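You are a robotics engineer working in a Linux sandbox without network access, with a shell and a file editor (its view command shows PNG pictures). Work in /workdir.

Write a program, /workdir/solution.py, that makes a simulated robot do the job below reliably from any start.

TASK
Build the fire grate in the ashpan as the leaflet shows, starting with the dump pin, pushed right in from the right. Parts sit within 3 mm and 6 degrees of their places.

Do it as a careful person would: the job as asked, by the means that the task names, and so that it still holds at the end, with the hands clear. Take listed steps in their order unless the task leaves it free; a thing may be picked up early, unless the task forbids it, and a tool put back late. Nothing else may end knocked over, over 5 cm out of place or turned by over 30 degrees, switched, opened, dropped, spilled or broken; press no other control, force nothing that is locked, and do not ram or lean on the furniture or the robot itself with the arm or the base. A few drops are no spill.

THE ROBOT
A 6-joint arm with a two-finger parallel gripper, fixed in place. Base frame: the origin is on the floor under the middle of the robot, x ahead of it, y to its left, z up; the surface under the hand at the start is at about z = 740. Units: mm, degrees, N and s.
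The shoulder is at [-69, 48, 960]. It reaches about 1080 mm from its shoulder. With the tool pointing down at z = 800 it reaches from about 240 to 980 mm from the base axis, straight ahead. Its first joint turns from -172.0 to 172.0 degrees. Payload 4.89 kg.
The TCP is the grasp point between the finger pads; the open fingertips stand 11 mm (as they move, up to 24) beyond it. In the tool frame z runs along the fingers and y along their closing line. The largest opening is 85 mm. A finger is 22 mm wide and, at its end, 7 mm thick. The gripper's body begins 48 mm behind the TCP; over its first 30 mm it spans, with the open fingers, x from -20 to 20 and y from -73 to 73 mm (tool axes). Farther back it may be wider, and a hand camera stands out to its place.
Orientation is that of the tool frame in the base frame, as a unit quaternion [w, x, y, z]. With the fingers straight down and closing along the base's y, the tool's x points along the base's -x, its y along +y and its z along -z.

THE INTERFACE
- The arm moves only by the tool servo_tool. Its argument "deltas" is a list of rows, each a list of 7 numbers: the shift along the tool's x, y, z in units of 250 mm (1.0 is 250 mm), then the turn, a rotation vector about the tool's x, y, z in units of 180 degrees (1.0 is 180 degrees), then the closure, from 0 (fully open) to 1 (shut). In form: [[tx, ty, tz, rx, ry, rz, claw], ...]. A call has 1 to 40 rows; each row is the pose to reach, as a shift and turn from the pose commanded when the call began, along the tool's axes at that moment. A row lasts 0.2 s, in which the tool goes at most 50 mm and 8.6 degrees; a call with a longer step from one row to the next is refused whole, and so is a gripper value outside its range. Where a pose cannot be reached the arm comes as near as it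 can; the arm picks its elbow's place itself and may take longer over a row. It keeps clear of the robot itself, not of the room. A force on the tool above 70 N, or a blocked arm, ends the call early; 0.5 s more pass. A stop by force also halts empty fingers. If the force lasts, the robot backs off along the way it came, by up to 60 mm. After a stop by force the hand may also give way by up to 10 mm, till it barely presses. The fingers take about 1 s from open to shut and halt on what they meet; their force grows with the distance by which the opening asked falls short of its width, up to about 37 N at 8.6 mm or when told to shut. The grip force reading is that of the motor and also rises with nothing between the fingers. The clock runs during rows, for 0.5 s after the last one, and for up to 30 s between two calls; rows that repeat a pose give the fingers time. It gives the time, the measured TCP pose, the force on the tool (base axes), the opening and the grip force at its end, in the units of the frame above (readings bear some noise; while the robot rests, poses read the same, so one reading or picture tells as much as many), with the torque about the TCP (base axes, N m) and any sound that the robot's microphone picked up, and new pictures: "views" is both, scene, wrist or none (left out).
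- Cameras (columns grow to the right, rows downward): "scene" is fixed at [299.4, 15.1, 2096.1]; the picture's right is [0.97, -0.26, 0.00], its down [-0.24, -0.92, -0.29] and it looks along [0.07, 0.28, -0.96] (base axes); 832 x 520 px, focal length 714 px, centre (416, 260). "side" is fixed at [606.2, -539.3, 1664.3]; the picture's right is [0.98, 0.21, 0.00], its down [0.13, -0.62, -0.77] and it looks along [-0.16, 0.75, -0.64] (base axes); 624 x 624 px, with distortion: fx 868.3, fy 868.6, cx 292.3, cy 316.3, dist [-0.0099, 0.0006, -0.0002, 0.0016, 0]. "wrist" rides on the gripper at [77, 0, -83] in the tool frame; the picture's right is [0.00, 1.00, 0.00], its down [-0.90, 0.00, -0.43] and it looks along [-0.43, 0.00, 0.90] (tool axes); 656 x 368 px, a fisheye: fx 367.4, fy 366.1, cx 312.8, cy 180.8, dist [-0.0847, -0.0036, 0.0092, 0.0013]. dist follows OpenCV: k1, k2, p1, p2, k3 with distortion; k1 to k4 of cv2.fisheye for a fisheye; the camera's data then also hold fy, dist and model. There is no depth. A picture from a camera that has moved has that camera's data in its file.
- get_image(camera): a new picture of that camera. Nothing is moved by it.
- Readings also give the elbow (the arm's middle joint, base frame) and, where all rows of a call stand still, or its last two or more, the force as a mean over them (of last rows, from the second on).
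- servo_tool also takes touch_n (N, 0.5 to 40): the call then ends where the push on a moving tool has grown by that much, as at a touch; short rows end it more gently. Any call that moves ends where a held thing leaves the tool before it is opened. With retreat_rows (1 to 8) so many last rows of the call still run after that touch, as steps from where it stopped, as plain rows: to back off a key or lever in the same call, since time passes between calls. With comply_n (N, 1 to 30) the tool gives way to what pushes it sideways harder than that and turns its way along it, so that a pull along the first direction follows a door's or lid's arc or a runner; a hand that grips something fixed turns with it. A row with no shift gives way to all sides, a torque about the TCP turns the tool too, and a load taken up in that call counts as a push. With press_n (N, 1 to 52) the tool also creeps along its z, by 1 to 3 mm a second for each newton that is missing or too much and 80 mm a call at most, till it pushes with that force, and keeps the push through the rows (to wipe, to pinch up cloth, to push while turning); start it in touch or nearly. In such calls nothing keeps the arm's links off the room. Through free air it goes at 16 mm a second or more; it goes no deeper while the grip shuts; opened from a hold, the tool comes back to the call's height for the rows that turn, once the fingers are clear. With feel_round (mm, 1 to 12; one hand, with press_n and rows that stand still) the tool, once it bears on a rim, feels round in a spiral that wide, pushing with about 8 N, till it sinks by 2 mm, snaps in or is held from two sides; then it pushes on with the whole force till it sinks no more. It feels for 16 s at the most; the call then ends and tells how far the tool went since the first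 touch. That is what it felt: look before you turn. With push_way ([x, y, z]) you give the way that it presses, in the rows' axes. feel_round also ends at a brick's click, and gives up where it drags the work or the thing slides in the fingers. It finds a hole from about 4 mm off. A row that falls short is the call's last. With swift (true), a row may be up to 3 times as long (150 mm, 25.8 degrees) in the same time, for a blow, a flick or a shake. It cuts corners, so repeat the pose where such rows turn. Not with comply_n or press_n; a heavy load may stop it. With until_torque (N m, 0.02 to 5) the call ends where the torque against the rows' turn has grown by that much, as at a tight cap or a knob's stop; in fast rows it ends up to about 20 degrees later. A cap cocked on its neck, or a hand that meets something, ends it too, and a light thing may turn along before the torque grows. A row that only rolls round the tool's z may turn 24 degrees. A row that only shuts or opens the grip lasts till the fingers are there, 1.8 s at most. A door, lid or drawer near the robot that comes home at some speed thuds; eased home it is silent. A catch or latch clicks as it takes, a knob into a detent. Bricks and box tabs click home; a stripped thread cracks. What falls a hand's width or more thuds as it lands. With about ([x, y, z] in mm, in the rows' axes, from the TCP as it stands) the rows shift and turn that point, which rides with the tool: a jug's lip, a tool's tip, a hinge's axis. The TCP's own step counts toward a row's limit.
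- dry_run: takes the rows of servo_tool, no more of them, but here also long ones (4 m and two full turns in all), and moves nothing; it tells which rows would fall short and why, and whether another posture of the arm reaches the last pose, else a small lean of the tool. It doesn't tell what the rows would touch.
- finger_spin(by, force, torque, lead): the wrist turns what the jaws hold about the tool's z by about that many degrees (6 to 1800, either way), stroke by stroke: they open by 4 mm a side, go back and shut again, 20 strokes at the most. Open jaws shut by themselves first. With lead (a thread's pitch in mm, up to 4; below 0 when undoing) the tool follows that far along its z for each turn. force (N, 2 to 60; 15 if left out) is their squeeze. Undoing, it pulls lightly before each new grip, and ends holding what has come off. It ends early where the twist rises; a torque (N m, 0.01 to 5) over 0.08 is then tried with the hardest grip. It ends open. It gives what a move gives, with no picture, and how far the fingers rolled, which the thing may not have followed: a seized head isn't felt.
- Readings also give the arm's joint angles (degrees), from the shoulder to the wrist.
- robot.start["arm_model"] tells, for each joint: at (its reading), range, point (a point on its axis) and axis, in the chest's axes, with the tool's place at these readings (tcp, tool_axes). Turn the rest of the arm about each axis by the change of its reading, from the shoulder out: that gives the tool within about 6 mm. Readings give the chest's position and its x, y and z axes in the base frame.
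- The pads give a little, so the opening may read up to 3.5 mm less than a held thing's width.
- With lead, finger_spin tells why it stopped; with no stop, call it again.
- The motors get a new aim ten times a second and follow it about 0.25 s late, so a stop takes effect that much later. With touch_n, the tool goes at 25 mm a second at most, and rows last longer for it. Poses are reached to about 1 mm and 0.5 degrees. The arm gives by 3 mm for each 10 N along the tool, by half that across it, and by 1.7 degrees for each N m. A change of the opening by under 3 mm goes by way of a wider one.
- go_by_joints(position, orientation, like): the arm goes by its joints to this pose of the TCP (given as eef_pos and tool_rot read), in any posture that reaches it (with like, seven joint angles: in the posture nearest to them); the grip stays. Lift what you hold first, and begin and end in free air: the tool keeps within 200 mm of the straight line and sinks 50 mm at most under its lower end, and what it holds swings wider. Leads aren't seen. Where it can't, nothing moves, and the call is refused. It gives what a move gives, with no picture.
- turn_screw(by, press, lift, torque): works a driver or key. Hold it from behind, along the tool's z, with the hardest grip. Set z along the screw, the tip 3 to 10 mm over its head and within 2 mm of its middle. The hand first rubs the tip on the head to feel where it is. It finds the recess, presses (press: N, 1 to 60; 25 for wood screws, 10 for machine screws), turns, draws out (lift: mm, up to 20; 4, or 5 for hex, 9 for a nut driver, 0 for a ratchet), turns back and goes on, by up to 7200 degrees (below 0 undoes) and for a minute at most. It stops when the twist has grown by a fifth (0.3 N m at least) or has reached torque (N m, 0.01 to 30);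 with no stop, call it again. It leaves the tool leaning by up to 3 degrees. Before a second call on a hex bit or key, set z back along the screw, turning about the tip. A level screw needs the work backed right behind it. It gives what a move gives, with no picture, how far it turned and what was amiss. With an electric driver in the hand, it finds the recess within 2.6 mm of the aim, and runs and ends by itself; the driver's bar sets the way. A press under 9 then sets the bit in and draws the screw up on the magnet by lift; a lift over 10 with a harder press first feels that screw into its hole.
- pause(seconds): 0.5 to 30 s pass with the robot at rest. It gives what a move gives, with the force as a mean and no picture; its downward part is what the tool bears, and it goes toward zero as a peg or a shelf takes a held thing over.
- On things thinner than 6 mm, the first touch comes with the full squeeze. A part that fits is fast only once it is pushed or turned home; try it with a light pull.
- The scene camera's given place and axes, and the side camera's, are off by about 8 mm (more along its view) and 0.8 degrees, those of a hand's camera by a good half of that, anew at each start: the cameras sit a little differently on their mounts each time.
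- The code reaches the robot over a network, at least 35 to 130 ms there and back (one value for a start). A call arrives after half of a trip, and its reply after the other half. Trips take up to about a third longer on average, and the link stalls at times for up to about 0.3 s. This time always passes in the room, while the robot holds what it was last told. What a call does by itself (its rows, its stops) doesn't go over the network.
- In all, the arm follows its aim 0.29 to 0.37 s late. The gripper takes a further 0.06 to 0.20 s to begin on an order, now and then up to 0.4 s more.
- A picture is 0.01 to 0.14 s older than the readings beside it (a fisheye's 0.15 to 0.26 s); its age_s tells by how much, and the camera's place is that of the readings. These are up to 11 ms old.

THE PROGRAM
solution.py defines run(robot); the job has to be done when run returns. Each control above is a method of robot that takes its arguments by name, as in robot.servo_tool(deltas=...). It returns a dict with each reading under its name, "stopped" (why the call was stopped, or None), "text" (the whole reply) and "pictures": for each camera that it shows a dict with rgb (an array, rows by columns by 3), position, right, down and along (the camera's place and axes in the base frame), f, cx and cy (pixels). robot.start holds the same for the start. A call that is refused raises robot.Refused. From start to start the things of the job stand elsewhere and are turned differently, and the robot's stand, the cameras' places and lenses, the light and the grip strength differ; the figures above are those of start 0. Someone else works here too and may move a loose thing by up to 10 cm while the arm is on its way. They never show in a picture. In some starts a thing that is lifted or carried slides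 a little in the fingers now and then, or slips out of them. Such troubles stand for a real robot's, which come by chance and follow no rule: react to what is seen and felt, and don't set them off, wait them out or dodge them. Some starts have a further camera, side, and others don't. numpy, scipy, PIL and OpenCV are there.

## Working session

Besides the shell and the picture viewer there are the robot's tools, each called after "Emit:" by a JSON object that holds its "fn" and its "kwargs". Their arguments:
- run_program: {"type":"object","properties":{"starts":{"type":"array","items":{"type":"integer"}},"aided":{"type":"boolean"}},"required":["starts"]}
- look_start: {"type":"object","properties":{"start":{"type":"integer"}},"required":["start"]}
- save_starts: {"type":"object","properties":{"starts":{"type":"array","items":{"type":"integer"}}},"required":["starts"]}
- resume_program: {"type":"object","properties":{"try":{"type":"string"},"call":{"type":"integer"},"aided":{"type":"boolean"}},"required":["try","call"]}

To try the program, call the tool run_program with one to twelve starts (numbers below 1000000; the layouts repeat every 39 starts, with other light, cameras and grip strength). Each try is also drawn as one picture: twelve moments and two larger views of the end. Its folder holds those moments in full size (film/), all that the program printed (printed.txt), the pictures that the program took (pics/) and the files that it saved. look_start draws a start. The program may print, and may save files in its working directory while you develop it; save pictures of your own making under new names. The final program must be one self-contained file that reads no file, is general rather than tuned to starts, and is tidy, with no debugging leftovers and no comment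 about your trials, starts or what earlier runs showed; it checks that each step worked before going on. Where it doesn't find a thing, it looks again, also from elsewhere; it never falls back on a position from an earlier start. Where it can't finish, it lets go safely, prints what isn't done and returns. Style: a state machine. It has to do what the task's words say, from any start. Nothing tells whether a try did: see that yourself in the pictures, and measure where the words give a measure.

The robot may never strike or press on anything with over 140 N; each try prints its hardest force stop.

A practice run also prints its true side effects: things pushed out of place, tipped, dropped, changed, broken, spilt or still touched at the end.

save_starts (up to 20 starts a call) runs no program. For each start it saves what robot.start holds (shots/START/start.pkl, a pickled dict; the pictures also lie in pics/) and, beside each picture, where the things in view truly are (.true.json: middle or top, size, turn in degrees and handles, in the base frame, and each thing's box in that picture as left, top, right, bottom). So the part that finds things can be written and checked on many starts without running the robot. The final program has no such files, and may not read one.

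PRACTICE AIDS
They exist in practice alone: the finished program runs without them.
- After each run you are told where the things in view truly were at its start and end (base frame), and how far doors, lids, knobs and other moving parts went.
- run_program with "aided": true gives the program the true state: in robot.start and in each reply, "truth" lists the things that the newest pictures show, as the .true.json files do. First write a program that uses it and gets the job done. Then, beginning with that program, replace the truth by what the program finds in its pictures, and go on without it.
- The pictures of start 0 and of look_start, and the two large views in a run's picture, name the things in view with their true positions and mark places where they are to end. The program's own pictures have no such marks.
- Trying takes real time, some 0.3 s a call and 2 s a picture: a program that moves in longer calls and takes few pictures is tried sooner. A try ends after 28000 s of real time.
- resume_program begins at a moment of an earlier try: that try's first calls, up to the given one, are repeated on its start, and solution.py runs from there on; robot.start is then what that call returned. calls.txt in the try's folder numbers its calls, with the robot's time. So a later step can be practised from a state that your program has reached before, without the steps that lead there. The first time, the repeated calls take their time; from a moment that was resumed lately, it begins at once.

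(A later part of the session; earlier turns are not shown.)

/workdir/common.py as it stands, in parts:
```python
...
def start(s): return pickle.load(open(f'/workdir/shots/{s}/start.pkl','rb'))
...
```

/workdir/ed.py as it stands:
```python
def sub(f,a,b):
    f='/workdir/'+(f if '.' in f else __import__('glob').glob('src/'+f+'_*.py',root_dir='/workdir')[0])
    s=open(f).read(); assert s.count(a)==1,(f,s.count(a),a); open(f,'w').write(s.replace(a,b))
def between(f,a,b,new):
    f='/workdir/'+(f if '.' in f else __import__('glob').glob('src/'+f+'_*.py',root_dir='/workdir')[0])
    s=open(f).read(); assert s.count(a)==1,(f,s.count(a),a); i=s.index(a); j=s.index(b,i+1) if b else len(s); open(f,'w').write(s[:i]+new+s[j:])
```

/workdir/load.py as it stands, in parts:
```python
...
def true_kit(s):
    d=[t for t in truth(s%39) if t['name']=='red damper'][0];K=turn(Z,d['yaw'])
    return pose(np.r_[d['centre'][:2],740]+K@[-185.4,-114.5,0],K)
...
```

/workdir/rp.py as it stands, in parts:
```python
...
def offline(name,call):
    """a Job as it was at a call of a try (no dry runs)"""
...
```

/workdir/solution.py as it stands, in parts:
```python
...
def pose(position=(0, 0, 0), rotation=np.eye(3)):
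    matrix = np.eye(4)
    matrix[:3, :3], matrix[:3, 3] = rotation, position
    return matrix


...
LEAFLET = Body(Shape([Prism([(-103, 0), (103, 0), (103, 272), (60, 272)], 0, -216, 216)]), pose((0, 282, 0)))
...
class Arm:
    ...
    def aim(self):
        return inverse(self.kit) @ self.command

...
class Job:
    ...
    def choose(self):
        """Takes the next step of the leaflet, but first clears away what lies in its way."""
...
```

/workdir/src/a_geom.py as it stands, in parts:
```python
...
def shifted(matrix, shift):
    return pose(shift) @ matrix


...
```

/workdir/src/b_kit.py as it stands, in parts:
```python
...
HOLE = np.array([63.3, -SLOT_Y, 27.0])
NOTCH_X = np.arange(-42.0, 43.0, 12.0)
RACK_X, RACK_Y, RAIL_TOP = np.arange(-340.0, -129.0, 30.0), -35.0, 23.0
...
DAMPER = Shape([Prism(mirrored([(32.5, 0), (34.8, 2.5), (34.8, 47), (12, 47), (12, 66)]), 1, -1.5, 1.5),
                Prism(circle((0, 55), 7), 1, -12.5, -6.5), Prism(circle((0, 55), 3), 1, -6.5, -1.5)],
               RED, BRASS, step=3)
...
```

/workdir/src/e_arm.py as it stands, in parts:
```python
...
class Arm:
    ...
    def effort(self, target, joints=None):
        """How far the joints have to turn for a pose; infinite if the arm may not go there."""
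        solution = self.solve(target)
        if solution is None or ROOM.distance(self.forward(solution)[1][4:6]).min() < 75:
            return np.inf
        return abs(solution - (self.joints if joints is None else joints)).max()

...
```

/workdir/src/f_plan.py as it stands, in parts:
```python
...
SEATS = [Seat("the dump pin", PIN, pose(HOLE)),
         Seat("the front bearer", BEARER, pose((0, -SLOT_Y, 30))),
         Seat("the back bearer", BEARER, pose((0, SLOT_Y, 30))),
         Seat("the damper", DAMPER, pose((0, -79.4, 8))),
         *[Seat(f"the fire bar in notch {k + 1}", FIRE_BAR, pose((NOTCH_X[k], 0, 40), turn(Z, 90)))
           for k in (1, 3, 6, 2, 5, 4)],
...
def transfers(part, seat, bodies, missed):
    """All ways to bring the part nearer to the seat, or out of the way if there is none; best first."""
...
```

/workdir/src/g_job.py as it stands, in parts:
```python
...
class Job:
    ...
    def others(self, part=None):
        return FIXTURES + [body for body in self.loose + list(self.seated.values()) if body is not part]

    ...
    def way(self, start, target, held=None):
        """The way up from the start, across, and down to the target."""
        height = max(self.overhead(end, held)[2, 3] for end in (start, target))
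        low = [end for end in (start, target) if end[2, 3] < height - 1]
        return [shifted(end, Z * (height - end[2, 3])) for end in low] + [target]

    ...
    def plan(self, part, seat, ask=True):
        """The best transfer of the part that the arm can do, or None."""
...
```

```bash
cd /workdir && cat src/e_arm.py src/f_plan.py
```

```text
# ----------------------------------------------------------------------------------- the arm

MOUNT = pose((77, 0, -83), turn(Y, -25.52) @ turn(Z, 90))
OPENINGS, CLOSURES = (0, 12.1, 16.8, 25.4, 34.1, 42.5, 59.2, 85.2), (1, 0.85, 0.8, 0.7, 0.6, 0.5, 0.3, 0)


class Setback(Exception):
    """A step did not go as planned."""


def upright(azimuth):
    """The rotation of a tool that points down, with its camera on the side of the azimuth."""
    return turn(Z, azimuth) @ turn(X, 180)


class Arm:
    """The robot's arm, moved and read in the kit's frame."""

    def __init__(self, robot):
        self.robot, self.model = robot, robot.start["arm_model"]
        self.chest = pose(robot.start["chest position"], np.transpose(robot.start["chest axes"]))
        self.kit, self.mount, self.closure = pose(), MOUNT, 0.0
        self.table_tint = None
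        self.read(robot.start)
        self.command = self.reading

    def read(self, reply):
        rotation = Rotation.from_quat(np.roll(reply["tool_rot"], -1)).as_matrix()
        self.reading, self.joints = pose(reply["eef_pos"], rotation), np.array(reply["joint angles"])
        self.opening, self.text = reply["opening"], reply["text"]
        self.force = np.array(reply.get("mean force", reply["contact_force"])) @ self.kit[:3, :3]
        self.moment = 1000 * np.array(reply["moment"]) @ self.kit[:3, :3]
        return reply["stopped"]

    @property
    def tool(self):
        return inverse(self.kit) @ self.reading

    @property
    def aim(self):
        return inverse(self.kit) @ self.command

    def forward(self, joints):
        """The tool's pose, and a point and the axis of each joint, at these joint angles."""
        frame, points, axes = inverse(self.kit) @ self.chest, [], []
        turns = np.array(self.model["axis"]) * (joints - self.model["at"])[:, None]
        rotations = Rotation.from_rotvec(turns, degrees=True).as_matrix()
        for point, axis, rotation in zip(self.model["point"], self.model["axis"], rotations):
            points.append(apply(frame, point))
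            axes.append(frame[:3, :3] @ axis)
            frame = frame @ pose(point - rotation @ point, rotation)
        tool = frame @ pose(self.model["tcp"], np.transpose(self.model["tool_axes"]))
        return tool, np.array(points), np.array(axes)

    def solve(self, target, margin=5.0):
        """Joint angles for a pose in the present posture, or None if it is out of reach."""
        joints = self.joints.copy()
        for _ in range(40):
            tool, points, axes = self.forward(joints)
            gap = twist_between(tool, target)
            if length(gap) < 0.01:
                low, high = np.transpose(self.model["range"])
                inside = (joints > low + margin) & (joints < high - margin) | (low == high)
                return joints if inside.all() and (margin < 0 or joints[3] > 22) else None
            slopes = np.hstack([np.radians(np.cross(axes, tool[:3, 3] - points)) @ tool[:3, :3],
                                axes @ tool[:3, :3]])
            step = np.linalg.lstsq(slopes.T, gap, rcond=1e-6)[0]
            joints += step * min(1, 20 / max(abs(step[:-1]).max(), 1e-9))
            joints[-1] = wrapped(joints[-1])
        return None

    def effort(self, target, joints=None):
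        """How far the joints have to turn for a pose; infinite if the arm may not go there."""
        solution = self.solve(target)
        if solution is None or ROOM.distance(self.forward(solution)[1][4:6]).min() < 75:
            return np.inf
        return abs(solution - (self.joints if joints is None else joints)).max()

    def path(self, targets, step, swing=8.0):
        """Poses on straight lines by way of the targets, turned so that the wrist stays in range."""
        poses = []
        for start, end in zip([self.aim, *targets], targets):
            first, last = self.solve(start, -10), self.solve(end, -10)
            if first is None or last is None:
                raise Setback("a pose is out of reach")
            gap, change = end[:3, 3] - start[:3, 3], last - first
            turning = max(length(twist_between(start, end)[3:]), abs(change[-1] - change[0]) - 45)
            for count in itertools.count(int(max(length(gap) / step, turning / swing)) + 1):
                line = [pose(start[:3, 3] + share * gap, self.forward(first + share * change)[0][:3, :3])
                        for share in np.arange(1, count) / count] + [end]
                if all(length(twist_between(a, b)[3:]) < swing + 0.3 for a, b in zip([start, *line], line)):
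                    break
            poses += line
        return poses

    def rows(self, poses):
        """The poses as rows; a turn beyond 180 degrees keeps its direction."""
        twists = [np.zeros(6)]
        for target in poses:
            twist = twist_between(self.aim, target)
            if length(twist[3:] - twists[-1][3:]) > 180:
                twist[3:] -= 360 * unit(twist[3:])
            twists.append(twist)
        return [[*(twist / (250, 250, 250, 180, 180, 180)).tolist(), self.closure] for twist in twists[1:]]

    def reaches(self, *targets, ask=True):
        """Whether the arm can go by way of the poses, by its model and, if asked, by a dry run."""
        if any(self.effort(target) == np.inf for target in targets):
            return False
        rows = ask and self.rows(self.path(targets, 150, 30)[:40])
        return not ask or "every row is in reach" in self.robot.dry_run(deltas=rows)["text"]

    def send(self, poses, **options):
        """Runs the poses as the rows of one call; tells whether something stopped it."""
        start, end = self.aim, poses[-1]
        stopped = self.read(self.robot.servo_tool(deltas=self.rows(poses), views="none", **options))
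        if "out of reach" in self.text and length(twist_between(end, self.tool)) > 5:
            self.command = self.reading
            raise Setback("the arm fell short")
        if stopped and options:
            along = unit(end[:3, 3] - start[:3, 3])
            end = shifted(start, along * dot(along, self.tool[:3, 3] - start[:3, 3]))
        self.command = self.reading if stopped and not options else self.kit @ end
        return bool(stopped)

    def move(self, *targets, step=45.0):
        """Goes through free air by way of the poses; what is left over corrects the next move."""
        poses = self.path(targets, step) + [targets[-1]]
        while poses:
            count = next((k for k, target in enumerate(poses[:40])
                          if length(twist_between(self.aim, target)[3:]) > 170), 40)
            if self.send(poses[:count]):
                raise Setback("the part has slipped out" if "left the tool" in self.text else "the hand met something")
            poses = poses[count:]
        self.command = twisted(self.command, 0.5 * twist_between(self.command, self.reading))

    def settle(self, target):
        """Goes to a pose nearby, as exactly as the servo's own steps allow."""
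        for _ in range(5):
            gap = twist_between(target, self.tool)
            if length(gap[:2]) < 0.65 and abs(gap[2]) < 0.8 and abs(gap[3:]).max() < 0.36:
                return
            self.move(target, step=15)

    def feel(self, shift, force, step=3.0):
        """Goes by the shift until the push has grown by the force; tells whether it has."""
        count = min(int(length(shift) / step) + 1, 39)
        return self.send([shifted(self.aim, shift * min(k / count, 1)) for k in range(1, count + 2)], touch_n=force)

    def aim_fingers(self, opening):
        self.closure = float(np.interp(opening, OPENINGS, CLOSURES))

    def set_fingers(self, opening):
        self.aim_fingers(opening)
        self.send([self.aim] * 2)

    def look(self):
        """A picture from the wrist; the tool's rotation is the mean of its two readings."""
        picture = self.robot.get_image(camera="wrist")["pictures"]["wrist"]
        view = View(picture, self.table_tint, self.opening)
        view.tool = twisted(self.reading, twist_between(self.reading, view.pose @ inverse(MOUNT))
                            * (0, 0, 0, 0.5, 0.5, 0.5))
        view.place(inverse(self.kit) @ view.tool, self.mount)
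        return view

    def viewpoint(self, eye, target, azimuth):
        """The tool's pose that aims the camera from the eye at the target."""
        camera = upright(azimuth) @ self.mount[:3, :3]
        swing = Rotation.align_vectors(np.subtract(target, eye), camera[:, 2])[0].as_matrix()
        return pose(eye, swing @ camera) @ inverse(self.mount)


# ---------------------------------------------------------------------------------- planning

HALF_TURN = pose(rotation=turn(Z, 180))
PIN_RUN = 141.0
# A part that lies flat is laid on the cradle's posts, its lower edge over their notches. There
# the fingers take it from the front, so far tilted and with their tips at this place.
CRADLE = np.array([170.0, -100.5, 22.0])
PINCH_TILT, PINCH_TIPS = 55.0, np.array([170.0, -105.5, 27.6])
PINCH_ROOM = Body(Shape([box((95, 245), (-135, -80), (0, 60)), box((140, 200), (-215, -100), (0, 100))]))
HEELS = {FIRE_BAR: 6.0, SIDE_BAR: 6.0, BEARER: 0.0}
# Where along its length, and how deep, the fingers may take each part that stands upright.
OFFSETS = {PIN: (14, -45, -60, -30, -80, -100), BEARER: range(-54, 55, 12), DAMPER: (0,), ARCH: (0, -56, 56),
           FIRE_BAR: range(-72, 73, 9), SIDE_BAR: range(-72, 73, 9)}
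DEPTHS = {PIN: (14,), BEARER: (19, 13, 7), DAMPER: (14.5,), FIRE_BAR: (16, 9, 6), SIDE_BAR: (16, 8), ARCH: (14,)}
# How far above its seat a part may be let go.
DROPS = {FIRE_BAR: 11, DAMPER: 16}


@dataclass(eq=False)
class Seat:
    """The place of a part in the finished grate."""
    name: str
    shape: Shape
    pose: np.ndarray

    @property
    def poses(self):
        return [self.pose] + [self.pose @ HALF_TURN] * (self.shape not in (PIN, DAMPER))

    def holds(self, part):
        middle = pose(self.shape.middle)
        gaps = [twist_between(place @ middle, part.pose @ middle) for place in self.poses]
        return part.shape is self.shape and any(length(gap[:3]) < 2.7 and length(gap[3:]) < 5.5 for gap in gaps)

    def obstacles(self, parts):
        """Those of the parts that lie where this one, or the hand that brings it, has to go."""
        if self.shape is PIN:
            room = Body(Shape([box((-72, 80), (-49, -41), (22, 200)), box((62, 230), (-62, -28), (16, 200))]))
        else:
            room = Body(Shape([box(*zip(self.shape.low + 1, self.shape.high - 1))]), self.pose)
        return [part for part in parts if part.shape is not self.shape and room.distance(part.skin).min() < 0]


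SEATS = [Seat("the dump pin", PIN, pose(HOLE)),
         Seat("the front bearer", BEARER, pose((0, -SLOT_Y, 30))),
         Seat("the back bearer", BEARER, pose((0, SLOT_Y, 30))),
         Seat("the damper", DAMPER, pose((0, -79.4, 8))),
         *[Seat(f"the fire bar in notch {k + 1}", FIRE_BAR, pose((NOTCH_X[k], 0, 40), turn(Z, 90)))
           for k in (1, 3, 6, 2, 5, 4)],
         Seat("the left side bar", SIDE_BAR, pose((NOTCH_X[0], 0, 40), turn(Z, 90))),
         Seat("the right side bar", SIDE_BAR, pose((NOTCH_X[7], 0, 40), turn(Z, 90))),
         Seat("the fire arch", ARCH, pose((0, 50.1, 57.6)))]


@dataclass
class Transfer:
    """How a part is picked up, and where it is put."""
    part: Body
    pick: np.ndarray
    grip: np.ndarray
    width: float
    opening: float
    way_out: np.ndarray
    cost: float
    goal: np.ndarray = None
    drop: float = 0.0
    seat: Seat = None
    dragged: bool = False

    @property
    def approach(self):
        return self.pick @ pose(-45 * Z)

    @property
    def place(self):
        """The part's pose from which it goes straight to its goal."""
        return shifted(self.goal, PIN_RUN * X * (self.seat is SEATS[0]))

    @property
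    def lever(self):
        """How far from its balance point the part is gripped."""
        return abs(apply(self.grip, fingertip(self.width) * Z)[0]) * (self.part.shape is not PIN)


def unrolled(part):
    """The part; the round pin is first rolled so that its z points up."""
    if part.shape is PIN:
        along = part.pose[:3, 0]
        across = unit(np.cross(Z, along))
        part.pose = pose(part.pose[:3, 3], np.c_[along, across, np.cross(along, across)])
    return part


def hand_gap(tool, opening, bodies):
    """The least distance of the hand from the bodies; none if it would touch the table."""
    hand = Body(hand_shape(round(opening)), tool)
    points = hand.skin
    gaps = [hand.distance(body.skin).min() if body.shape.colour else body.distance(points).min()
            for body in bodies if not body.shape.colour or near([body], tool[:3, 3], 110)]
    return min(gaps + [np.inf]) if points[:, 2].min() > 0.5 else 0.0


def way_out(part, bodies):
    """The shift, if any, that the part needs before it can be lifted; None if it is shut in."""
    points, others = part.skin, near(bodies, part.middle, 200)
    limit = min(clearance(points, others), 0) - 1.5
    for slide in (0, 30, -30, 70, -70, 110, -110, 140, -140):
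        shift = part.pose[:3, 0] * slide + Z * bool(slide)
        steps = [shift * share for share in (0.2, 0.4, 0.6, 0.8)] + [shift + Z * z for z in (4, 10, 18, 28, 45)]
        if all(clearance(points + step, others) > limit for step in steps):
            return shift
    return None


def holds(part):
    """Ways to grip the part from its upper side: the tool's pose in its frame, a width, a cost."""
    shape, up = part.shape, upper_side(part)
    across, skin = np.cross(X, up), shape.skin
    for offset in OFFSETS[shape]:
        beneath = skin[abs(skin[:, 0] - offset) < 11]
        if not len(beneath) or np.ptp(beneath[:, 0]) < 7:
            continue
        top, bottom = (beneath @ up).max(), (beneath @ up).min()
        askew = 0.35 * abs(offset) * (shape is not PIN or offset < 0)
        leans = (0, 14, -14, 28, -28) if askew < 4 else -np.sign(offset) * np.arange(0, 41 if askew > 18 else 1, 20)
        depths = DEPTHS[shape] if up[2] else (min(top - bottom - 1.2, 16), 4)
        for depth, lean in itertools.product((5.5,) if shape is PIN and offset < 0 else depths, leans):
            gripped = beneath[beneath @ up > top - depth] @ across
            slant, width = np.sin(np.radians(lean)), np.ptp(gripped)
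            height = top - depth + 11 * abs(slant)
            centre = (offset + 12 * slant) * X + (gripped.min() + width / 2) * across + height * up
            for side in (1, -1):
                tips = pose(centre, np.c_[side * X, side * across, -up] @ turn(Y, side * lean))
                cost = askew + 0.6 * abs(lean) + 2 * max(16 - top + height, 0) + 2 * (side * offset > 0)
                yield tips @ pose(-fingertip(width) * Z), width, cost


def slanted_holds(part):
    """Ways to grip the damper's knob from the front, or its tab from the back, standing or lying."""
    for way, width, corner in ((1, 14, (0, -3, 55)), (-1, 24, (0, -6, 56))) if part.shape is DAMPER else ():
        for lean, side in itertools.product((45, 30, 60), (1, -1)):
            rotation = turn(X, way * lean) @ upright(90 * side)
            tips = pose(corner - 11 * way * side * rotation[:, 0], rotation)
            if (part.pose @ tips)[2, 2] < -0.45:
                yield tips @ pose(-fingertip(width) * Z), width, 40 + 0.3 * abs(lean - 45)


def picks(part, bodies, missed):
    """Ways to pick the part up, the cheapest first; places where a grip has missed cost more."""
    shift, waiting = way_out(part, bodies), []
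    ways = sorted([*holds(part), *slanted_holds(part)], key=lambda hold: hold[2])
    for grip, width, cost in ways if shift is not None else []:
        pick = part.pose @ grip
        again = 40 * sum(length(pick[:3, 3] - place) < 10 for place in missed)
        for spare, penalty in ((14, 0), (8, 8), (4, 25)):
            gap = min(hand_gap(pick @ pose(-back * Z), width + spare, bodies) for back in (0, 20))
            if gap > 0.3:
                total = cost + again + penalty + 10 * max(2.5 - gap, 0)
                waiting.append(Transfer(part, pick, grip, width, width + spare, shift, total))
            if gap > 2.5:
                break
        waiting.sort(key=lambda transfer: transfer.cost)
        while waiting and waiting[0].cost <= cost:
            yield waiting.pop(0)
    yield from waiting


def awkwardness(part, bodies, missed):
    """A measure that is least for the part that is easiest to take."""
    return 100 * (upper_side(part)[2] <= 0) + next((pick.cost for pick in picks(part, bodies, missed)), 999)


def pinches(part, bodies):
    """Ways to grip a part that lies on the cradle by its top edge, so that it turns up."""
    width, heel = part.shape.high[1] - part.shape.low[1], HEELS[part.shape]
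    opening = 17 + part.shape.high[2] - heel
    for side in (1, -1):
        tips = pose(PINCH_TIPS + X * (part.middle[0] - CRADLE[0]), turn(X, PINCH_TILT) @ upright(90 - 90 * side))
        pick, side = tips @ pose(-fingertip(width) * Z), side * np.sign(part.pose[0, 0])
        grip = pose((heel + 8 + fingertip(width)) * Z, upright(90 - 90 * side))
        if min(hand_gap(pick @ pose(-back * Z), opening, bodies) for back in (0, 20, 45)) > 0.3:
            yield Transfer(part, pick, grip, width, opening, np.zeros(3), 0)


def on_cradle(part):
    """Whether the part lies as it should for a pinch."""
    heel = apply(part.pose, HEELS.get(part.shape, 99) * Z) - CRADLE
    return (abs(heel) < (12, 5, 9)).all() and abs(part.pose[0, 0]) > 0.995 and part.pose[1, 2] < -0.7


def seatings(transfer, seat, bodies):
    """The transfer, ending in the seat; where the fingers have no room, it is let go just above it."""
    def has_room(goal, drop):
        tool = shifted(goal, drop * Z + 4 * X * (seat.shape is PIN)) @ transfer.grip
        return hand_gap(tool, transfer.width + 5, bodies) > 0.3

    most = DROPS.get(seat.shape, 0)
    for goal in seat.poses:
        if has_room(goal, most):
            drop = next(drop for drop in range(most + 1) if has_room(goal, drop))
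            yield replace(transfer, goal=goal, drop=drop, seat=seat)


def cradlings(transfer, bodies):
    """The transfer, ending flat on the cradle's posts with the part's top edge to the front."""
    shape, side = transfer.part.shape, upper_side(transfer.part)[1]
    rotation = np.c_[side * X, side * Z, -Y]
    goal = pose(CRADLE - rotation @ (0, -side * shape.high[1], HEELS[shape]), rotation)
    if hand_gap(goal @ transfer.grip, transfer.width + 10, bodies) > 0.3 and clearance(apply(goal, shape.skin), bodies) > -1:
        yield replace(transfer, goal=goal)


def draggings(transfer, bodies):
    """The transfer, ending on the table a short straight way off, with no lift and no turn."""
    part, points = transfer.part, transfer.part.skin
    others = near(bodies, part.middle, 300)
    limit = min(clearance(points, others), 0) - 1.5
    grip, width, _ = min(holds(part), key=lambda hold: hold[2])
    shifts = itertools.product((0, 30, -30, 70, -70, 110, -110, 170, -170), (0, 20, -20, 45, -45))
    for along, across in sorted(shifts, key=length):
        shift = turn(Z, heading(part.pose[:, 0])) @ (along, across, 1.5)
        down = shift - Z * (1.5 + points[:, 2].min())
        if (min(body.distance(points + down).min() for body in others) > 8
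                and hand_gap(shifted(part.pose, down) @ grip, width + 14, others) > 5
                and all(clearance(points + share * shift, others) > limit
                        and hand_gap(shifted(transfer.pick, share * shift), transfer.opening, others) > 0.3
                        for share in (0.2, 0.4, 0.6, 0.8, 1))):
            yield replace(transfer, way_out=shift, goal=shifted(part.pose, down), dragged=True)


def parkings(transfer, bodies, roll=0):
    """The transfer, ending on a free piece of the table, with the side up that faces the hand.

    With a roll, the part is set down so far over that it falls on its next side.
    """
    shape, up = transfer.part.shape, max((Z, -Z, Y, -Y), key=lambda side: -transfer.grip[:3, 2] @ side)
    level = np.array([X, np.cross(up, X), up]) @ turn(X, roll * (up[1] or 1))
    spots = sorted(lattice((-440, -330), (320, -170), 40), key=lambda spot: length(spot - transfer.part.middle[:2]))
    count = 0
    for spot, yaw in itertools.product(spots, (0, 45, -45) if shape is PIN else (0, 90, 180, 270)):
        points = (shape.skin - shape.middle) @ (turn(Z, yaw) @ level).T
        place = np.r_[spot, -points[:, 2].min()]
        if count < 16 and min(body.distance(points[::5] + place).min() for body in bodies + [PINCH_ROOM]) > 32 + roll:
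            count += 1
            goal = pose(place, turn(Z, yaw) @ level) @ pose(-shape.middle)
            if not roll or hand_gap(goal @ transfer.grip, transfer.width + 6, bodies) > 1:
                yield replace(transfer, goal=goal)


def transfers(part, seat, bodies, missed):
    """All ways to bring the part nearer to the seat, or out of the way if there is none; best first."""
    shape, up = part.shape, upper_side(part)
    if on_cradle(part):
        for transfer in pinches(part, bodies):
            yield from parkings(transfer, bodies)
    options, spare_options = itertools.tee(picks(part, bodies, missed))
    for transfer in options if seat else []:
        from_above = transfer.grip[2, 2] < -0.45
        if from_above and transfer.lever < 46 and (shape is not PIN or transfer.width > 10):
            yield from seatings(transfer, seat, bodies)
        elif up[1] and transfer.lever < 30 and shape in HEELS:
            yield from (replace(ending, cost=ending.cost + 60) for ending in cradlings(transfer, bodies))
        elif (up[2] < 0 or up[1] and shape is ARCH) and (transfer.lever < 30 or up[2] and shape is ARCH):
            roll = 35 if shape is not ARCH else 56 if up[2] else 65
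            yield from (replace(ending, cost=ending.cost + 60) for ending in parkings(transfer, bodies, roll))
    for transfer in spare_options if shape is not DAMPER or up[1] else []:
        endings = itertools.chain(draggings(transfer, bodies) if transfer.lever > 46 else [], parkings(transfer, bodies))
        yield from (replace(ending, cost=ending.cost + 100 + 10 * (not ending.dragged)) for ending in endings)
```

View /workdir/start0/pics/000_side.png

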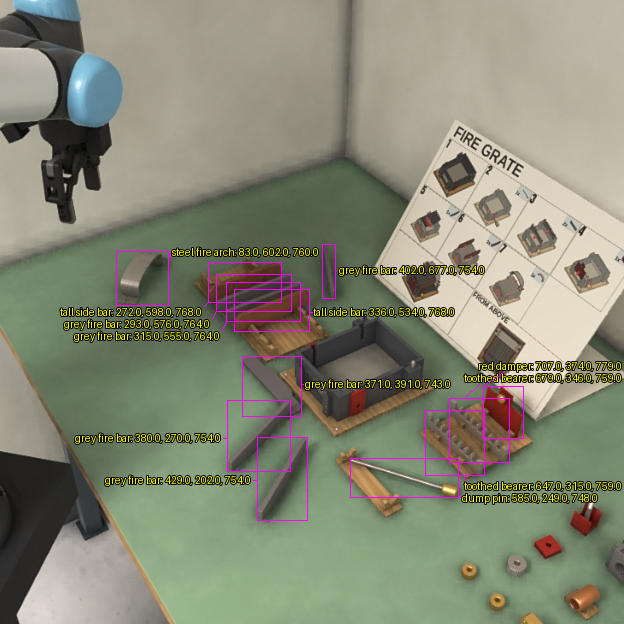

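```bash
cd /workdir; cat t_seq.py; cat load.py common.py; cat mkresume.py; nproc; ls runs | tail -20
```

```text
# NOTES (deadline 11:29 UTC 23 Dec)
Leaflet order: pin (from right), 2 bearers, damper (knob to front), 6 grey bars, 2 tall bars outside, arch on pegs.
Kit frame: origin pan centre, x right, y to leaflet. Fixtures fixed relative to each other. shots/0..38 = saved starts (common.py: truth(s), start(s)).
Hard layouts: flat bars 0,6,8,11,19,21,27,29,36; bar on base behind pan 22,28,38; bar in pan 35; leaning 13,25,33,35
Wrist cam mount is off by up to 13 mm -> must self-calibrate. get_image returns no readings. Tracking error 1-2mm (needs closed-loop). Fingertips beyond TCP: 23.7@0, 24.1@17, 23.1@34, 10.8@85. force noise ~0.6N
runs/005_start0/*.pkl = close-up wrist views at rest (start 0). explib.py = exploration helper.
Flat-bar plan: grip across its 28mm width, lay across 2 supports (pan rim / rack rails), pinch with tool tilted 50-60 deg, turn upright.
Source is in src/*.py (concatenated into solution.py by build.sh). meas.py: view(name), plane() rectified pictures in kit frame (start 0). Kit origin = damper centre + Rz(yaw)@(-185.5,-114.5), z=0 at table (740).
Tool pose: mean of eef readings and wrist-camera pose is least noisy.
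from rp import *
exec(open('/workdir/src/g_job.py').read())
P=ld('poses.pkl');NAME={v:k for k,v in SHAPE_OF.items()}
def fresh(s):
    job=Job(R(start(s)));arm=job.arm;arm.kit=true_kit(s);home=pose((0,-100,200),upright(270));arm.joints=arm.solve(home,-10);arm.reading=arm.command=arm.kit@home
    job.loose=[unrolled(Body(SHAPE_OF[n],p)) for n,p in P[s]];return job
def play(job,until=13):
    out=[]
    while len(job.seated)<until and job.transfers<30:
        try: job.choose()
        except Setback as e: out.append('FAIL '+str(e));break
        t=job.plan(job.part,job.seat,ask=False);p=job.part
        tilt=np.degrees(np.arccos(min(-t.pick[2,2],1)))
        if not t.seat or t.cost>20 or tilt>12: out.append('%s%s c%d t%d%s'%(NAME[p.shape][-3:],p.middle.round().astype(int),t.cost,tilt,'' if t.seat else (' drag' if t.dragged else ' ->')+str(t.goal[:3,3].round().astype(int))))
        p.pose=t.goal
        if t.seat: job.settle_in(t.seat,p)
    return out
if __name__=='__main__':
    for s in map(int,sys.argv[1:]):
        t0=time.time();out=play(fresh(s));print(s,'%.0fs'%(time.time()-t0),'; '.join(out),flush=True)
import glob,pickle,time,os,sys
for _f in sorted(glob.glob('/workdir/src/[a-y]_*.py')): exec(compile(open(_f).read(),_f,'exec'))
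from common import truth,start,montage,ld
np.set_printoptions(precision=2,suppress=True,linewidth=170)
def true_kit(s):
    d=[t for t in truth(s%39) if t['name']=='red damper'][0];K=turn(Z,d['yaw'])
    return pose(np.r_[d['centre'][:2],740]+K@[-185.4,-114.5,0],K)
SHAPE_OF={'tall side bar':SIDE_BAR,'grey fire bar':FIRE_BAR,'toothed bearer':BEARER,'red damper':DAMPER,'dump pin':PIN,'steel fire arch':ARCH}
def true_body(t,K):
    """pose in kit frame from truth (tilt only for 0/90 guess)"""
    sh=SHAPE_OF[t['name']];R=turn(Z,t['yaw']+(90 if 'bar' in t['name'] and t['tilt']<45 else 0))
    if t['tilt']>45: R=R@turn(X,90)
    c=(sh.low+sh.high)/2
    return Body(sh,inverse(K)@pose(np.array(t['centre'])-R@c,R))
def overlay(v,bodies,s=2,blockers=(),g=.7):
    im=cv2.resize((255*(v.image/255)**g).astype(np.uint8),None,fx=s,fy=s,interpolation=cv2.INTER_CUBIC)
    for b in bodies:
        p,t,o,tint=outline(b,v.pose[:3,3]);seen=v.shows(p,[x for x in bodies if x.shape.colour!=WOOD or x is b]+list(blockers))
        for q,sil in zip(v.project(p[seen]) if seen.any() else [],tint[seen]>0):
            cv2.circle(im,(int(((q[0]+.5)*s-.5)*16),int(((q[1]+.5)*s-.5)*16)),14,(255,255,0) if sil else (0,255,255),-1,cv2.LINE_AA,4)
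    return im
def crop_overlay(v,b,s=3,blockers=(),pad=15,size=(700,420),others=()):
    im=overlay(v,[b,*others],s,blockers);q=v.project(b.skin)*s
    c=((q.min(0)+q.max(0))/2).astype(int);im=np.pad(im,((size[1],)*2,(size[0],)*2,(0,0)))
    c=np.clip(c,0,np.array(v.image.shape[1::-1])*s).astype(int)
    return im[c[1]+size[1]//2:c[1]+size[1]//2+size[1],c[0]+size[0]//2:c[0]+size[0]//2+size[0]]
import json,glob,pickle,numpy as np,cv2
def truth(s):
    seen={}
    for f in glob.glob(f'/workdir/shots/{s}/pics/*.true.json'):
        for t in json.load(open(f))['things']:
            seen[(t['name'],tuple(t['centre']))]=t
    return list(seen.values())
def start(s): return pickle.load(open(f'/workdir/shots/{s}/start.pkl','rb'))
def project(c,P):
    P=np.asarray(P,float)-c['position']
    x=P@np.asarray(c['right']);y=P@np.asarray(c['down']);z=P@np.asarray(c['along'])
    fy=c.get('fy',c['f'])
    if c.get('model')=='fisheye':
        r=np.hypot(x,y);th=np.arctan2(r,z);k=c['dist'];t2=th*th
        td=th*(1+t2*(k[0]+t2*(k[1]+t2*(k[2]+t2*k[3]))));s=td/np.maximum(r,1e-9)
        return np.stack([c['f']*x*s+c['cx'],fy*y*s+c['cy']],-1)
    x=x/z;y=y/z
    if 'dist' in c:
        k1,k2,p1,p2,k3=c['dist'];r2=x*x+y*y;g=1+r2*(k1+r2*(k2+r2*k3))
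        x,y=x*g+2*p1*x*y+p2*(r2+2*x*x),y*g+p1*(r2+2*y*y)+2*p2*x*y
    return np.stack([c['f']*x+c['cx'],fy*y+c['cy']],-1)
def ortho(c,o,yaw,xr,yr,z,res=1.0):
    a=np.radians(yaw);ex=np.array([np.cos(a),np.sin(a),0]);ey=np.array([-np.sin(a),np.cos(a),0])
    X,Y=np.meshgrid(np.arange(xr[0],xr[1],res),np.arange(yr[1],yr[0],-res))
    P=np.array([o[0],o[1],z])+X[...,None]*ex+Y[...,None]*ey
    uv=project(c,P).astype(np.float32)
    return cv2.remap(c['rgb'],uv[...,0],uv[...,1],cv2.INTER_CUBIC)
def montage(ims,cols,name,scale=1):
    ims=[cv2.resize(i,None,fx=scale,fy=scale,interpolation=cv2.INTER_CUBIC) for i in ims]
    h=max(i.shape[0] for i in ims);w=max(i.shape[1] for i in ims)
    ims=[np.pad(i,((0,h-i.shape[0]),(0,w-i.shape[1]),(0,0))) for i in ims]
    while len(ims)%cols: ims.append(ims[0]*0)
    cv2.imwrite(name,np.vstack([np.hstack(ims[k:k+cols]) for k in range(0,len(ims),cols)])[...,::-1])
def ld(f): return pickle.load(open(f,'rb'))
from rp import *
T=Try(sys.argv[1]);st=[e for e in T.states if e['state']=='choose' and e['call']<=int(sys.argv[2])][-1]
open('v/st.py','w').write('RESUME=%r\n'%pickle.dumps(dict(st,tint=T.looks[-1]['tint'])).hex());print('resume at call',st['call'])
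2
014_start28
015_start28
016_start0
017_start33
017_start38
017_start41
017_start43
017_start45
017_start52
017_start61
017_start67
018_start0
018_start11
018_start6
019_start100
019_start106
019_start65
019_start68
019_start84
019_start91
```

```bash
cd /workdir && python3 - <<'E'
from ed import *
sub('b','NOTCH_X = np.arange(-42.0, 43.0, 12.0)','NOTCH_X = 12.4 * (np.arange(8) - 3.5)')
E
grep -n "" runs/019_start91/trace.txt | sed -n 1,60p | cut -c1-230
```

```text
1:40 32s SURVEY (6 cpu) seated 0 loose 13; bar[-280 -35 30] bar[-190 -35 29] bar[-310 -35 25] bar[-130 -35 24] per[185 115 39] rer[185 75 20] rer[185 30 19] bar[-87 32 14] bar[-17 -132 18] rch[-292 109 22] bar[-397 -72 14] bar[-27
2:46 45s inspect dump pin q 0.91 [212.4 -207.6 7.7][0 0 -67] moved [-0.8 0.1 -0.1 -0.1 -0.3 0] T-est [1 -1.1 0.2] yaw 0 tilt 0
3:48 45s LOCATE grip [14 0 18.1][180 0 0] w 16.0 op 30.0 cost 6 out [0 0 0] goal [63.3 -45 27][0 0 0] drop 0.0
4:54 57s T grasp [-71.3 0.2 17] 1 z 25 op 15.7
5:55 60s T grasp [-70.8 0.6 17.2] 1 z 51 op 15.7
6:56 63s T carry [-70.9 0.2 17.3] 0 z 115 op 15.7
7:56 63s CARRY T-est [0.8 -0.2 0.6] yaw 0 tilt 0
8:57 64s T insert [-71 0.8 17.3] 1 z 44 op 15.7
9:58 66s T insert [-70.7 0 16.7] 1 z 45 op 15.7
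10:59 66s T insert [-70.5 0.7 17.5] 1 z 45 op 15.7
11:60 68s T insert [-70.4 0.1 16.7] 1 z 47 op 15.7
12:60 68s feel 6 [208.6 -46 46.6][-180 0 0] F [1.1 0 -0.3] op 15.7 STOP 
13:61 69s T insert [-70.7 0.2 16.7] 1 z 46 op 15.7
14:62 70s T insert [-70.6 0.3 16.6] 1 z 46 op 15.7
15:63 71s T insert [-71.1 0.2 17.3] 1 z 46 op 15.7
16:64 73s T insert [-70.9 0.5 17.1] 1 z 47 op 15.7
17:64 73s feel 6 [208.4 -44.9 47][-180 0 0] F [1.2 0.6 -0.3] op 15.7 STOP 
18:65 74s T insert [-70.7 -0.1 17.5] 1 z 46 op 15.7
19:66 75s T insert [-71.5 0.5 16.7] 0 z 43 op 15.7
20:67 76s T insert [-70.6 0 16.7] 1 z 44 op 15.7
21:68 79s T insert [-70.8 -0.2 17.2] 1 z 43 op 15.7
22:69 87s T insert [-70.8 0.1 16.9] 0 z 45 op 15.7
23:72 95s T insert [92.2 24.6 79.7] 0 z 106 op 0.2
24:73 96s T insert [99.1 2.2 18.4] 0 z 45 op 0.2
25:74 99s T insert [86.4 0.8 18.1] 0 z 46 op 0.2
26:74 99s feel 10 [92.9 -45.8 45.5][180 0 180] F [6.6 1.4 0.4] op 0.2 
27:75 100s T insert [90.3 1 68.2] 0 z 95 op 0.2
28:81 104s confirm dump pin q 0.73 [62.3 -44.8 27.5][0 0 0] moved [-1 0.2 0.5 0 -0.1 -0.2] T-est [1.8 -0.1 -0.4] yaw 0 tilt 0
29:88 116s inspect toothed bearer q 0.48 [185 30.4 5.9][1 0 0] moved [-0.1 0.2 -0.4 0.3 0.1 0.3] T-est [-0.3 0.1 0.1] yaw 0 tilt 0
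30:89 116s LOCATE grip [-6 0 31][180 0 0] w 6.0 op 20.0 cost 2 out [0 0 0] goal [0 -45 30][0 0 0] drop 0.0
31:97 129s T grasp [5.8 0.3 18.6] 0 z 38 op 5.9
32:98 131s T grasp [6.4 -0.3 18.1] 0 z 63 op 5.9
33:99 134s T carry [5.9 -0.4 18.9] 1 z 123 op 5.9
34:99 134s CARRY T-est [-0.3 0.4 -0.5] yaw 0 tilt 1
35:100 135s T insert [6.6 0.1 18.5] 1 z 102 op 5.9
36:101 136s T insert [6.4 -0.3 18.3] 1 z 101 op 5.9
37:102 137s T insert [5.9 0 18.9] 1 z 101 op 5.9
38:103 139s T insert [5.8 0.6 18.1] 1 z 85 op 5.9
39:103 139s entry [0.1 1.1 0.8] [35 -35 0] 
40:104 142s T insert [6.3 -0.1 18.9] 1 z 62 op 5.9
41:112 149s confirm toothed bearer q 0.62 [0 -45.6 29.3][0 0 0] moved [0 -0.6 -0.7 -0.3 0.2 0] T-est [0.2 0.1 0.7] yaw 0 tilt 0
42:118 153s inspect toothed bearer q 0.58 [185.4 73.8 6.3][-3 -1 0] moved [0.7 -1.1 -0.6 -2 -1.6 -0.4] T-est [0.2 0.5 -0.3] yaw 0 tilt 0
43:119 153s LOCATE (1 cpu) grip [-11.7 0 33.4][180 -28 0] w 6.0 op 14.0 cost 39 out [0 0 0] goal [0 45 30][0 0 0] drop 0.0
44:125 165s T grasp [0 -0.2 24.2] 2 z 40 op 6.1
45:126 168s T grasp [0.1 -0.2 24.7] 2 z 65 op 6.1
46:127 170s T carry [-0.1 -0.5 23.8] 1 z 127 op 6.1
47:127 170s CARRY T-est [-0.7 0.5 -0.2] yaw -0 tilt 1
48:128 171s T insert [-0.1 -0.6 24.5] 1 z 105 op 6.1
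49:129 172s T insert [0.6 0.2 24.4] 1 z 104 op 6.1
50:130 174s T insert [0.5 0.2 24.1] 0 z 104 op 6.1
51:131 176s T insert [0.5 0.3 24.4] 0 z 87 op 6.1
52:131 176s entry [-0.5 0.1 0.4] [14 42 20] 
53:132 178s T insert [0 0.1 24.1] 0 z 64 op 6.1
54:140 185s inspect toothed bearer q 0.62 [0.4 44.7 28.7][1 0 0] moved [0.4 -0.3 -1.3 0.7 0.2 0] T-est [-0.3 0.4 1.3] yaw 0 tilt 0
55:140 185s confirm toothed bearer q 0.62 [0.4 44.7 28.7][1 0 0] moved [0.4 -0.3 -1.3 0.7 0.2 0] T-est [-0.3 0.4 1.3] yaw 0 tilt 0
56:140 185s SETBACK choose no part can be gripped for the damper
57:182 223s SURVEY (1 cpu) seated 3 loose 10; bar[-280 -35 30] bar[-190 -35 30] bar[-310 -36 25] bar[-130 -35 24] per[185 115 39] bar[-87 32 15] bar[-17 -132 18] rch[-292 110 21] bar[-397 -72 14] bar[-279 60 15]
58:182 223s SETBACK choose no part can be gripped for the damper
59:224 262s SURVEY (1 cpu) seated 3 loose 10; bar[-280 -35 30] bar[-190 -35 29] bar[-310 -35 25] bar[-130 -35 25] per[186 115 40] bar[-87 32 15] bar[-17 -132 17] rch[-292 109 21] bar[-397 -72 15] bar[-279 60 14]
60:224 262s SETBACK choose no part can be gripped for the damper
```

```bash
cd /workdir && cat > t_91.py <<'E'
from rp import *
T,job=offline('019_start91',200)
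part=[b for b in job.loose if b.shape is DAMPER][0]; job.part=part; seat=SEATS[3]
print(part.pose, job.arm.joints)
for tr in itertools.islice(transfers(part,seat,job.others(part),[]),12):
    place,lifted=tr.place@tr.grip,shifted(tr.pick,tr.way_out)
    ends=[*job.way(job.arm.aim,tr.approach),tr.pick,*job.way(lifted,place,tr)]
    print(round(tr.cost),tr.drop,[round(min(job.arm.effort(e),999)) for e in ends],[e[:3,3].round() for e in ends])
E
python3 t_91.py
```

```text
[[  1.    -0.     0.   184.89]
 [  0.     1.    -0.01 120.42]
 [ -0.     0.01   1.     6.3 ]
 [  0.     0.     0.     1.  ]] [ 47.72  25.99   0.    91.12 121.6   67.22  92.06]
3 0 [999, 999, 999, 206, 206] [array([185., 114., 127.]), array([185., 114.,  82.]), array([185., 114., 166.]), array([  0., -85., 166.]), array([  0., -85.,  84.])]
3 0 [999, 999, 999, 27, 27] [array([185., 114., 127.]), array([185., 114.,  82.]), array([185., 114., 166.]), array([  0., -85., 166.]), array([  0., -85.,  84.])]
17 0 [999, 999, 999, 202, 202] [array([171., 113., 127.]), array([182., 114.,  84.]), array([182., 114., 168.]), array([ -3., -85., 168.]), array([ -3., -85.,  86.])]
17 0 [999, 999, 999, 36, 36] [array([171., 113., 127.]), array([182., 114.,  84.]), array([182., 114., 168.]), array([ -3., -85., 168.]), array([ -3., -85.,  86.])]
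17 0 [999, 999, 999, 212, 212] [array([199., 114., 127.]), array([188., 114.,  84.]), array([188., 114., 168.]), array([  3., -85., 168.]), array([  3., -85.,  86.])]
17 0 [999, 999, 999, 32, 32] [array([199., 114., 127.]), array([188., 114.,  84.]), array([188., 114., 168.]), array([  3., -85., 168.]), array([  3., -85.,  86.])]
30 0 [207, 208, 999, 199, 199] [array([158., 113., 124.]), array([179., 114.,  84.]), array([179., 114., 168.]), array([ -6., -85., 168.]), array([ -6., -85.,  86.])]
30 0 [61, 62, 69, 50, 50] [array([158., 113., 124.]), array([179., 114.,  84.]), array([179., 114., 168.]), array([ -6., -85., 168.]), array([ -6., -85.,  86.])]
30 0 [999, 999, 999, 218, 218] [array([212., 114., 124.]), array([191., 114.,  84.]), array([191., 114., 168.]), array([  6., -85., 168.]), array([  6., -85.,  86.])]
30 0 [999, 999, 999, 38, 38] [array([212., 114., 124.]), array([191., 114.,  84.]), array([191., 114., 168.]), array([  6., -85., 168.]), array([  6., -85.,  86.])]
40 0 [59, 59, 60, 60, 66, 78] [array([185.,  60., 108.]), array([185.,  60., 102.]), array([185.,  92.,  70.]), array([185.,  92., 154.]), array([  -0., -107.,  154.]), array([  -0., -107.,   72.])]
40 0 [121, 121, 120, 120, 117, 117] [array([185.,  60., 108.]), array([185.,  60., 102.]), array([185.,  92.,  70.]), array([185.,  92., 154.]), array([   0., -107.,  154.]), array([   0., -107.,   72.])]
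```

Emit:
{"fn": "save_starts", "kwargs": {"starts": [91,106,84]}}

```text
shots/91: start.pkl, pics/000_scene.true.json, pics/000_wrist.true.json, pics/000_side.true.json
shots/106: start.pkl, pics/000_scene.true.json, pics/000_wrist.true.json, pics/000_side.true.json
shots/84: start.pkl, pics/000_scene.true.json, pics/000_wrist.true.json, pics/000_side.true.json
```

```bash
cd /workdir && cat > t_91.py <<'E'
from rp import *
for s in (13,91,28,106):
    st=start(s);print(s,st['chest position'],st['eef_pos'],st['arm_model']['point'][1],st['arm_model']['range'], true_kit(s)[:3,3])
import rp
rp.start=lambda s:start(91)
T,job=offline('019_start91',200)
part=[b for b in job.loose if b.shape is DAMPER][0]; job.part=part; seat=SEATS[3]
print(job.plan(part,seat,ask=False) is not None)
for tr in itertools.islice(transfers(part,seat,job.others(part),[]),6,16):
    place,lifted=tr.place@tr.grip,shifted(tr.pick,tr.way_out)
    ends=[*job.way(job.arm.aim,tr.approach),tr.pick,*job.way(lifted,place,tr)]
    print(round(tr.cost),tr.drop,[round(min(job.arm.effort(e),999)) for e in ends],[e[:3,3].round() for e in ends])
E
python3 t_91.py
```

```text
13 [-0.1, 0.0, 959.9] [560.3, -12.5, 1044.6] [100.3, 132.0, 0.0] [[-170.0, 170.0], [-95.0, 112.0], [0.0, 0.0], [2.0, 164.0], [-66.0, 273.0], [-170.0, 170.0], [-175.0, 175.0]] [706.94 424.13 740.  ]
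91 [0.0, 0.0, 959.8] [229.7, 451.1, 1078.1] [-50.6, 82.6, 0.0] [[-170.0, 170.0], [-95.0, 112.0], [0.0, 0.0], [2.0, 164.0], [-66.0, 273.0], [-170.0, 170.0], [-175.0, 175.0]] [706.94 424.13 740.  ]
28 [-0.1, -0.1, 959.7] [38.5, -479.3, 1111.0] [190.7, -44.4, 0.0] [[-170.0, 170.0], [-95.0, 112.0], [0.0, 0.0], [2.0, 164.0], [-66.0, 273.0], [-170.0, 170.0], [-175.0, 175.0]] [ 200.4 -699.5  740. ]
106 [0.1, 0.1, 959.9] [-226.1, -742.2, 1114.8] [178.6, -70.6, 0.0] [[-170.0, 170.0], [-95.0, 112.0], [0.0, 0.0], [2.0, 164.0], [-66.0, 273.0], [-170.0, 170.0], [-175.0, 175.0]] [ 200.4 -699.5  740. ]
True
30 0 [207, 208, 999, 199, 199] [array([158., 113., 124.]), array([179., 114.,  84.]), array([179., 114., 168.]), array([ -6., -85., 168.]), array([ -6., -85.,  86.])]
30 0 [61, 62, 69, 50, 50] [array([158., 113., 124.]), array([179., 114.,  84.]), array([179., 114., 168.]), array([ -6., -85., 168.]), array([ -6., -85.,  86.])]
30 0 [999, 999, 999, 218, 218] [array([212., 114., 124.]), array([191., 114.,  84.]), array([191., 114., 168.]), array([  6., -85., 168.]), array([  6., -85.,  86.])]
30 0 [999, 999, 999, 38, 38] [array([212., 114., 124.]), array([191., 114.,  84.]), array([191., 114., 168.]), array([  6., -85., 168.]), array([  6., -85.,  86.])]
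40 0 [59, 59, 60, 60, 66, 78] [array([185.,  60., 108.]), array([185.,  60., 102.]), array([185.,  92.,  70.]), array([185.,  92., 154.]), array([  -0., -107.,  154.]), array([  -0., -107.,   72.])]
40 0 [121, 121, 120, 120, 117, 117] [array([185.,  60., 108.]), array([185.,  60., 102.]), array([185.,  92.,  70.]), array([185.,  92., 154.]), array([   0., -107.,  154.]), array([   0., -107.,   72.])]
44 0 [56, 57, 57, 61, 61] [array([185.,  72., 115.]), array([185.,  95.,  76.]), array([185.,  95., 160.]), array([  -0., -104.,  160.]), array([  -0., -104.,   78.])]
44 0 [124, 123, 123, 119, 119] [array([185.,  72., 115.]), array([185.,  95.,  76.]), array([185.,  95., 160.]), array([   0., -104.,  160.]), array([   0., -104.,   78.])]
44 0 [71, 73, 70, 66, 93, 104] [array([185.,  51., 108.]), array([185.,  51.,  86.]), array([185.,  90.,  63.]), array([185.,  90., 148.]), array([  -0., -109.,  148.]), array([  -0., -109.,   66.])]
44 0 [115, 115, 114, 114, 112, 112] [array([185.,  51., 138.]), array([185.,  51.,  86.]), array([185.,  90.,  63.]), array([185.,  90., 148.]), array([   0., -109.,  148.]), array([   0., -109.,   66.])]
```

```bash
cd /workdir && ls runs/019_start91 | head -20; diff <(cat src/[a-z]_*.py) solution.py | head -20; cat > t_91.py <<'E'
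from rp import *
for call in (141,183,225):
    T,job=offline('019_start91',call)
    part=[b for b in job.loose if b.shape is DAMPER][0]; job.part=part; seat=SEATS[3]
    print(job.plan(part,seat,ask=False) is not None,len(job.seated), LEAFLET.pose[:3,3], job.arm.joints, job.arm.aim[:3,3])
    try: print(job.choose())
    except Setback as e: print(e)
E
python3 t_91.py
```

```text
calls.txt
events.pkl
film
film.png
pics
printed.txt
solution.py
trace.txt
282c282
< NOTCH_X = 12.4 * (np.arange(8) - 3.5)
---
> NOTCH_X = np.arange(-42.0, 43.0, 12.0)
1658a1659,1804
> 
> 
> # ---- development tracing (not part of the final program)
> import pickle, time, traceback
> np.set_printoptions(precision=1, suppress=True, linewidth=200)
> DEV = dict(stop=None, log=[], events=[], calls=0, truth=None, clock=0.0)
> DEV_NAME = {SIDE_BAR: 'tall side bar', FIRE_BAR: 'grey fire bar', BEARER: 'toothed bearer', DAMPER: 'red damper', PIN: 'dump pin', ARCH: 'steel fire arch'}
> 
> 
> def dev_log(*a):
>     import re
>     line = "%d %.0fs " % (DEV['calls'], DEV['clock']) + " ".join(str(x) for x in a)
>     DEV['log'].append(re.sub(r' +', ' ', re.sub(r'-?0\.(?=[ \]])', '0', line)).replace('[ ', '[').replace(' ]', ']').replace('. ', ' ').replace('.]', ']'))
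> 
> 
True 3 [-55. 277.   0.] [  33.78   51.72   -0.     57.59  112.62  114.78 -127.54] [-30.68  49.22 140.  ]
no part can be gripped for the damper
True 3 [-55. 277.   0.] [  17.52   53.72    0.     45.24   91.3    80.35 -155.25] [ 55.32  30.22 160.6 ]
no part can be gripped for the damper
True 3 [-55. 277.   0.] [  18.08   60.03   -0.     32.26   81.31   81.57 -156.01] [ 59.2   43.59 162.6 ]
no part can be gripped for the damper
```

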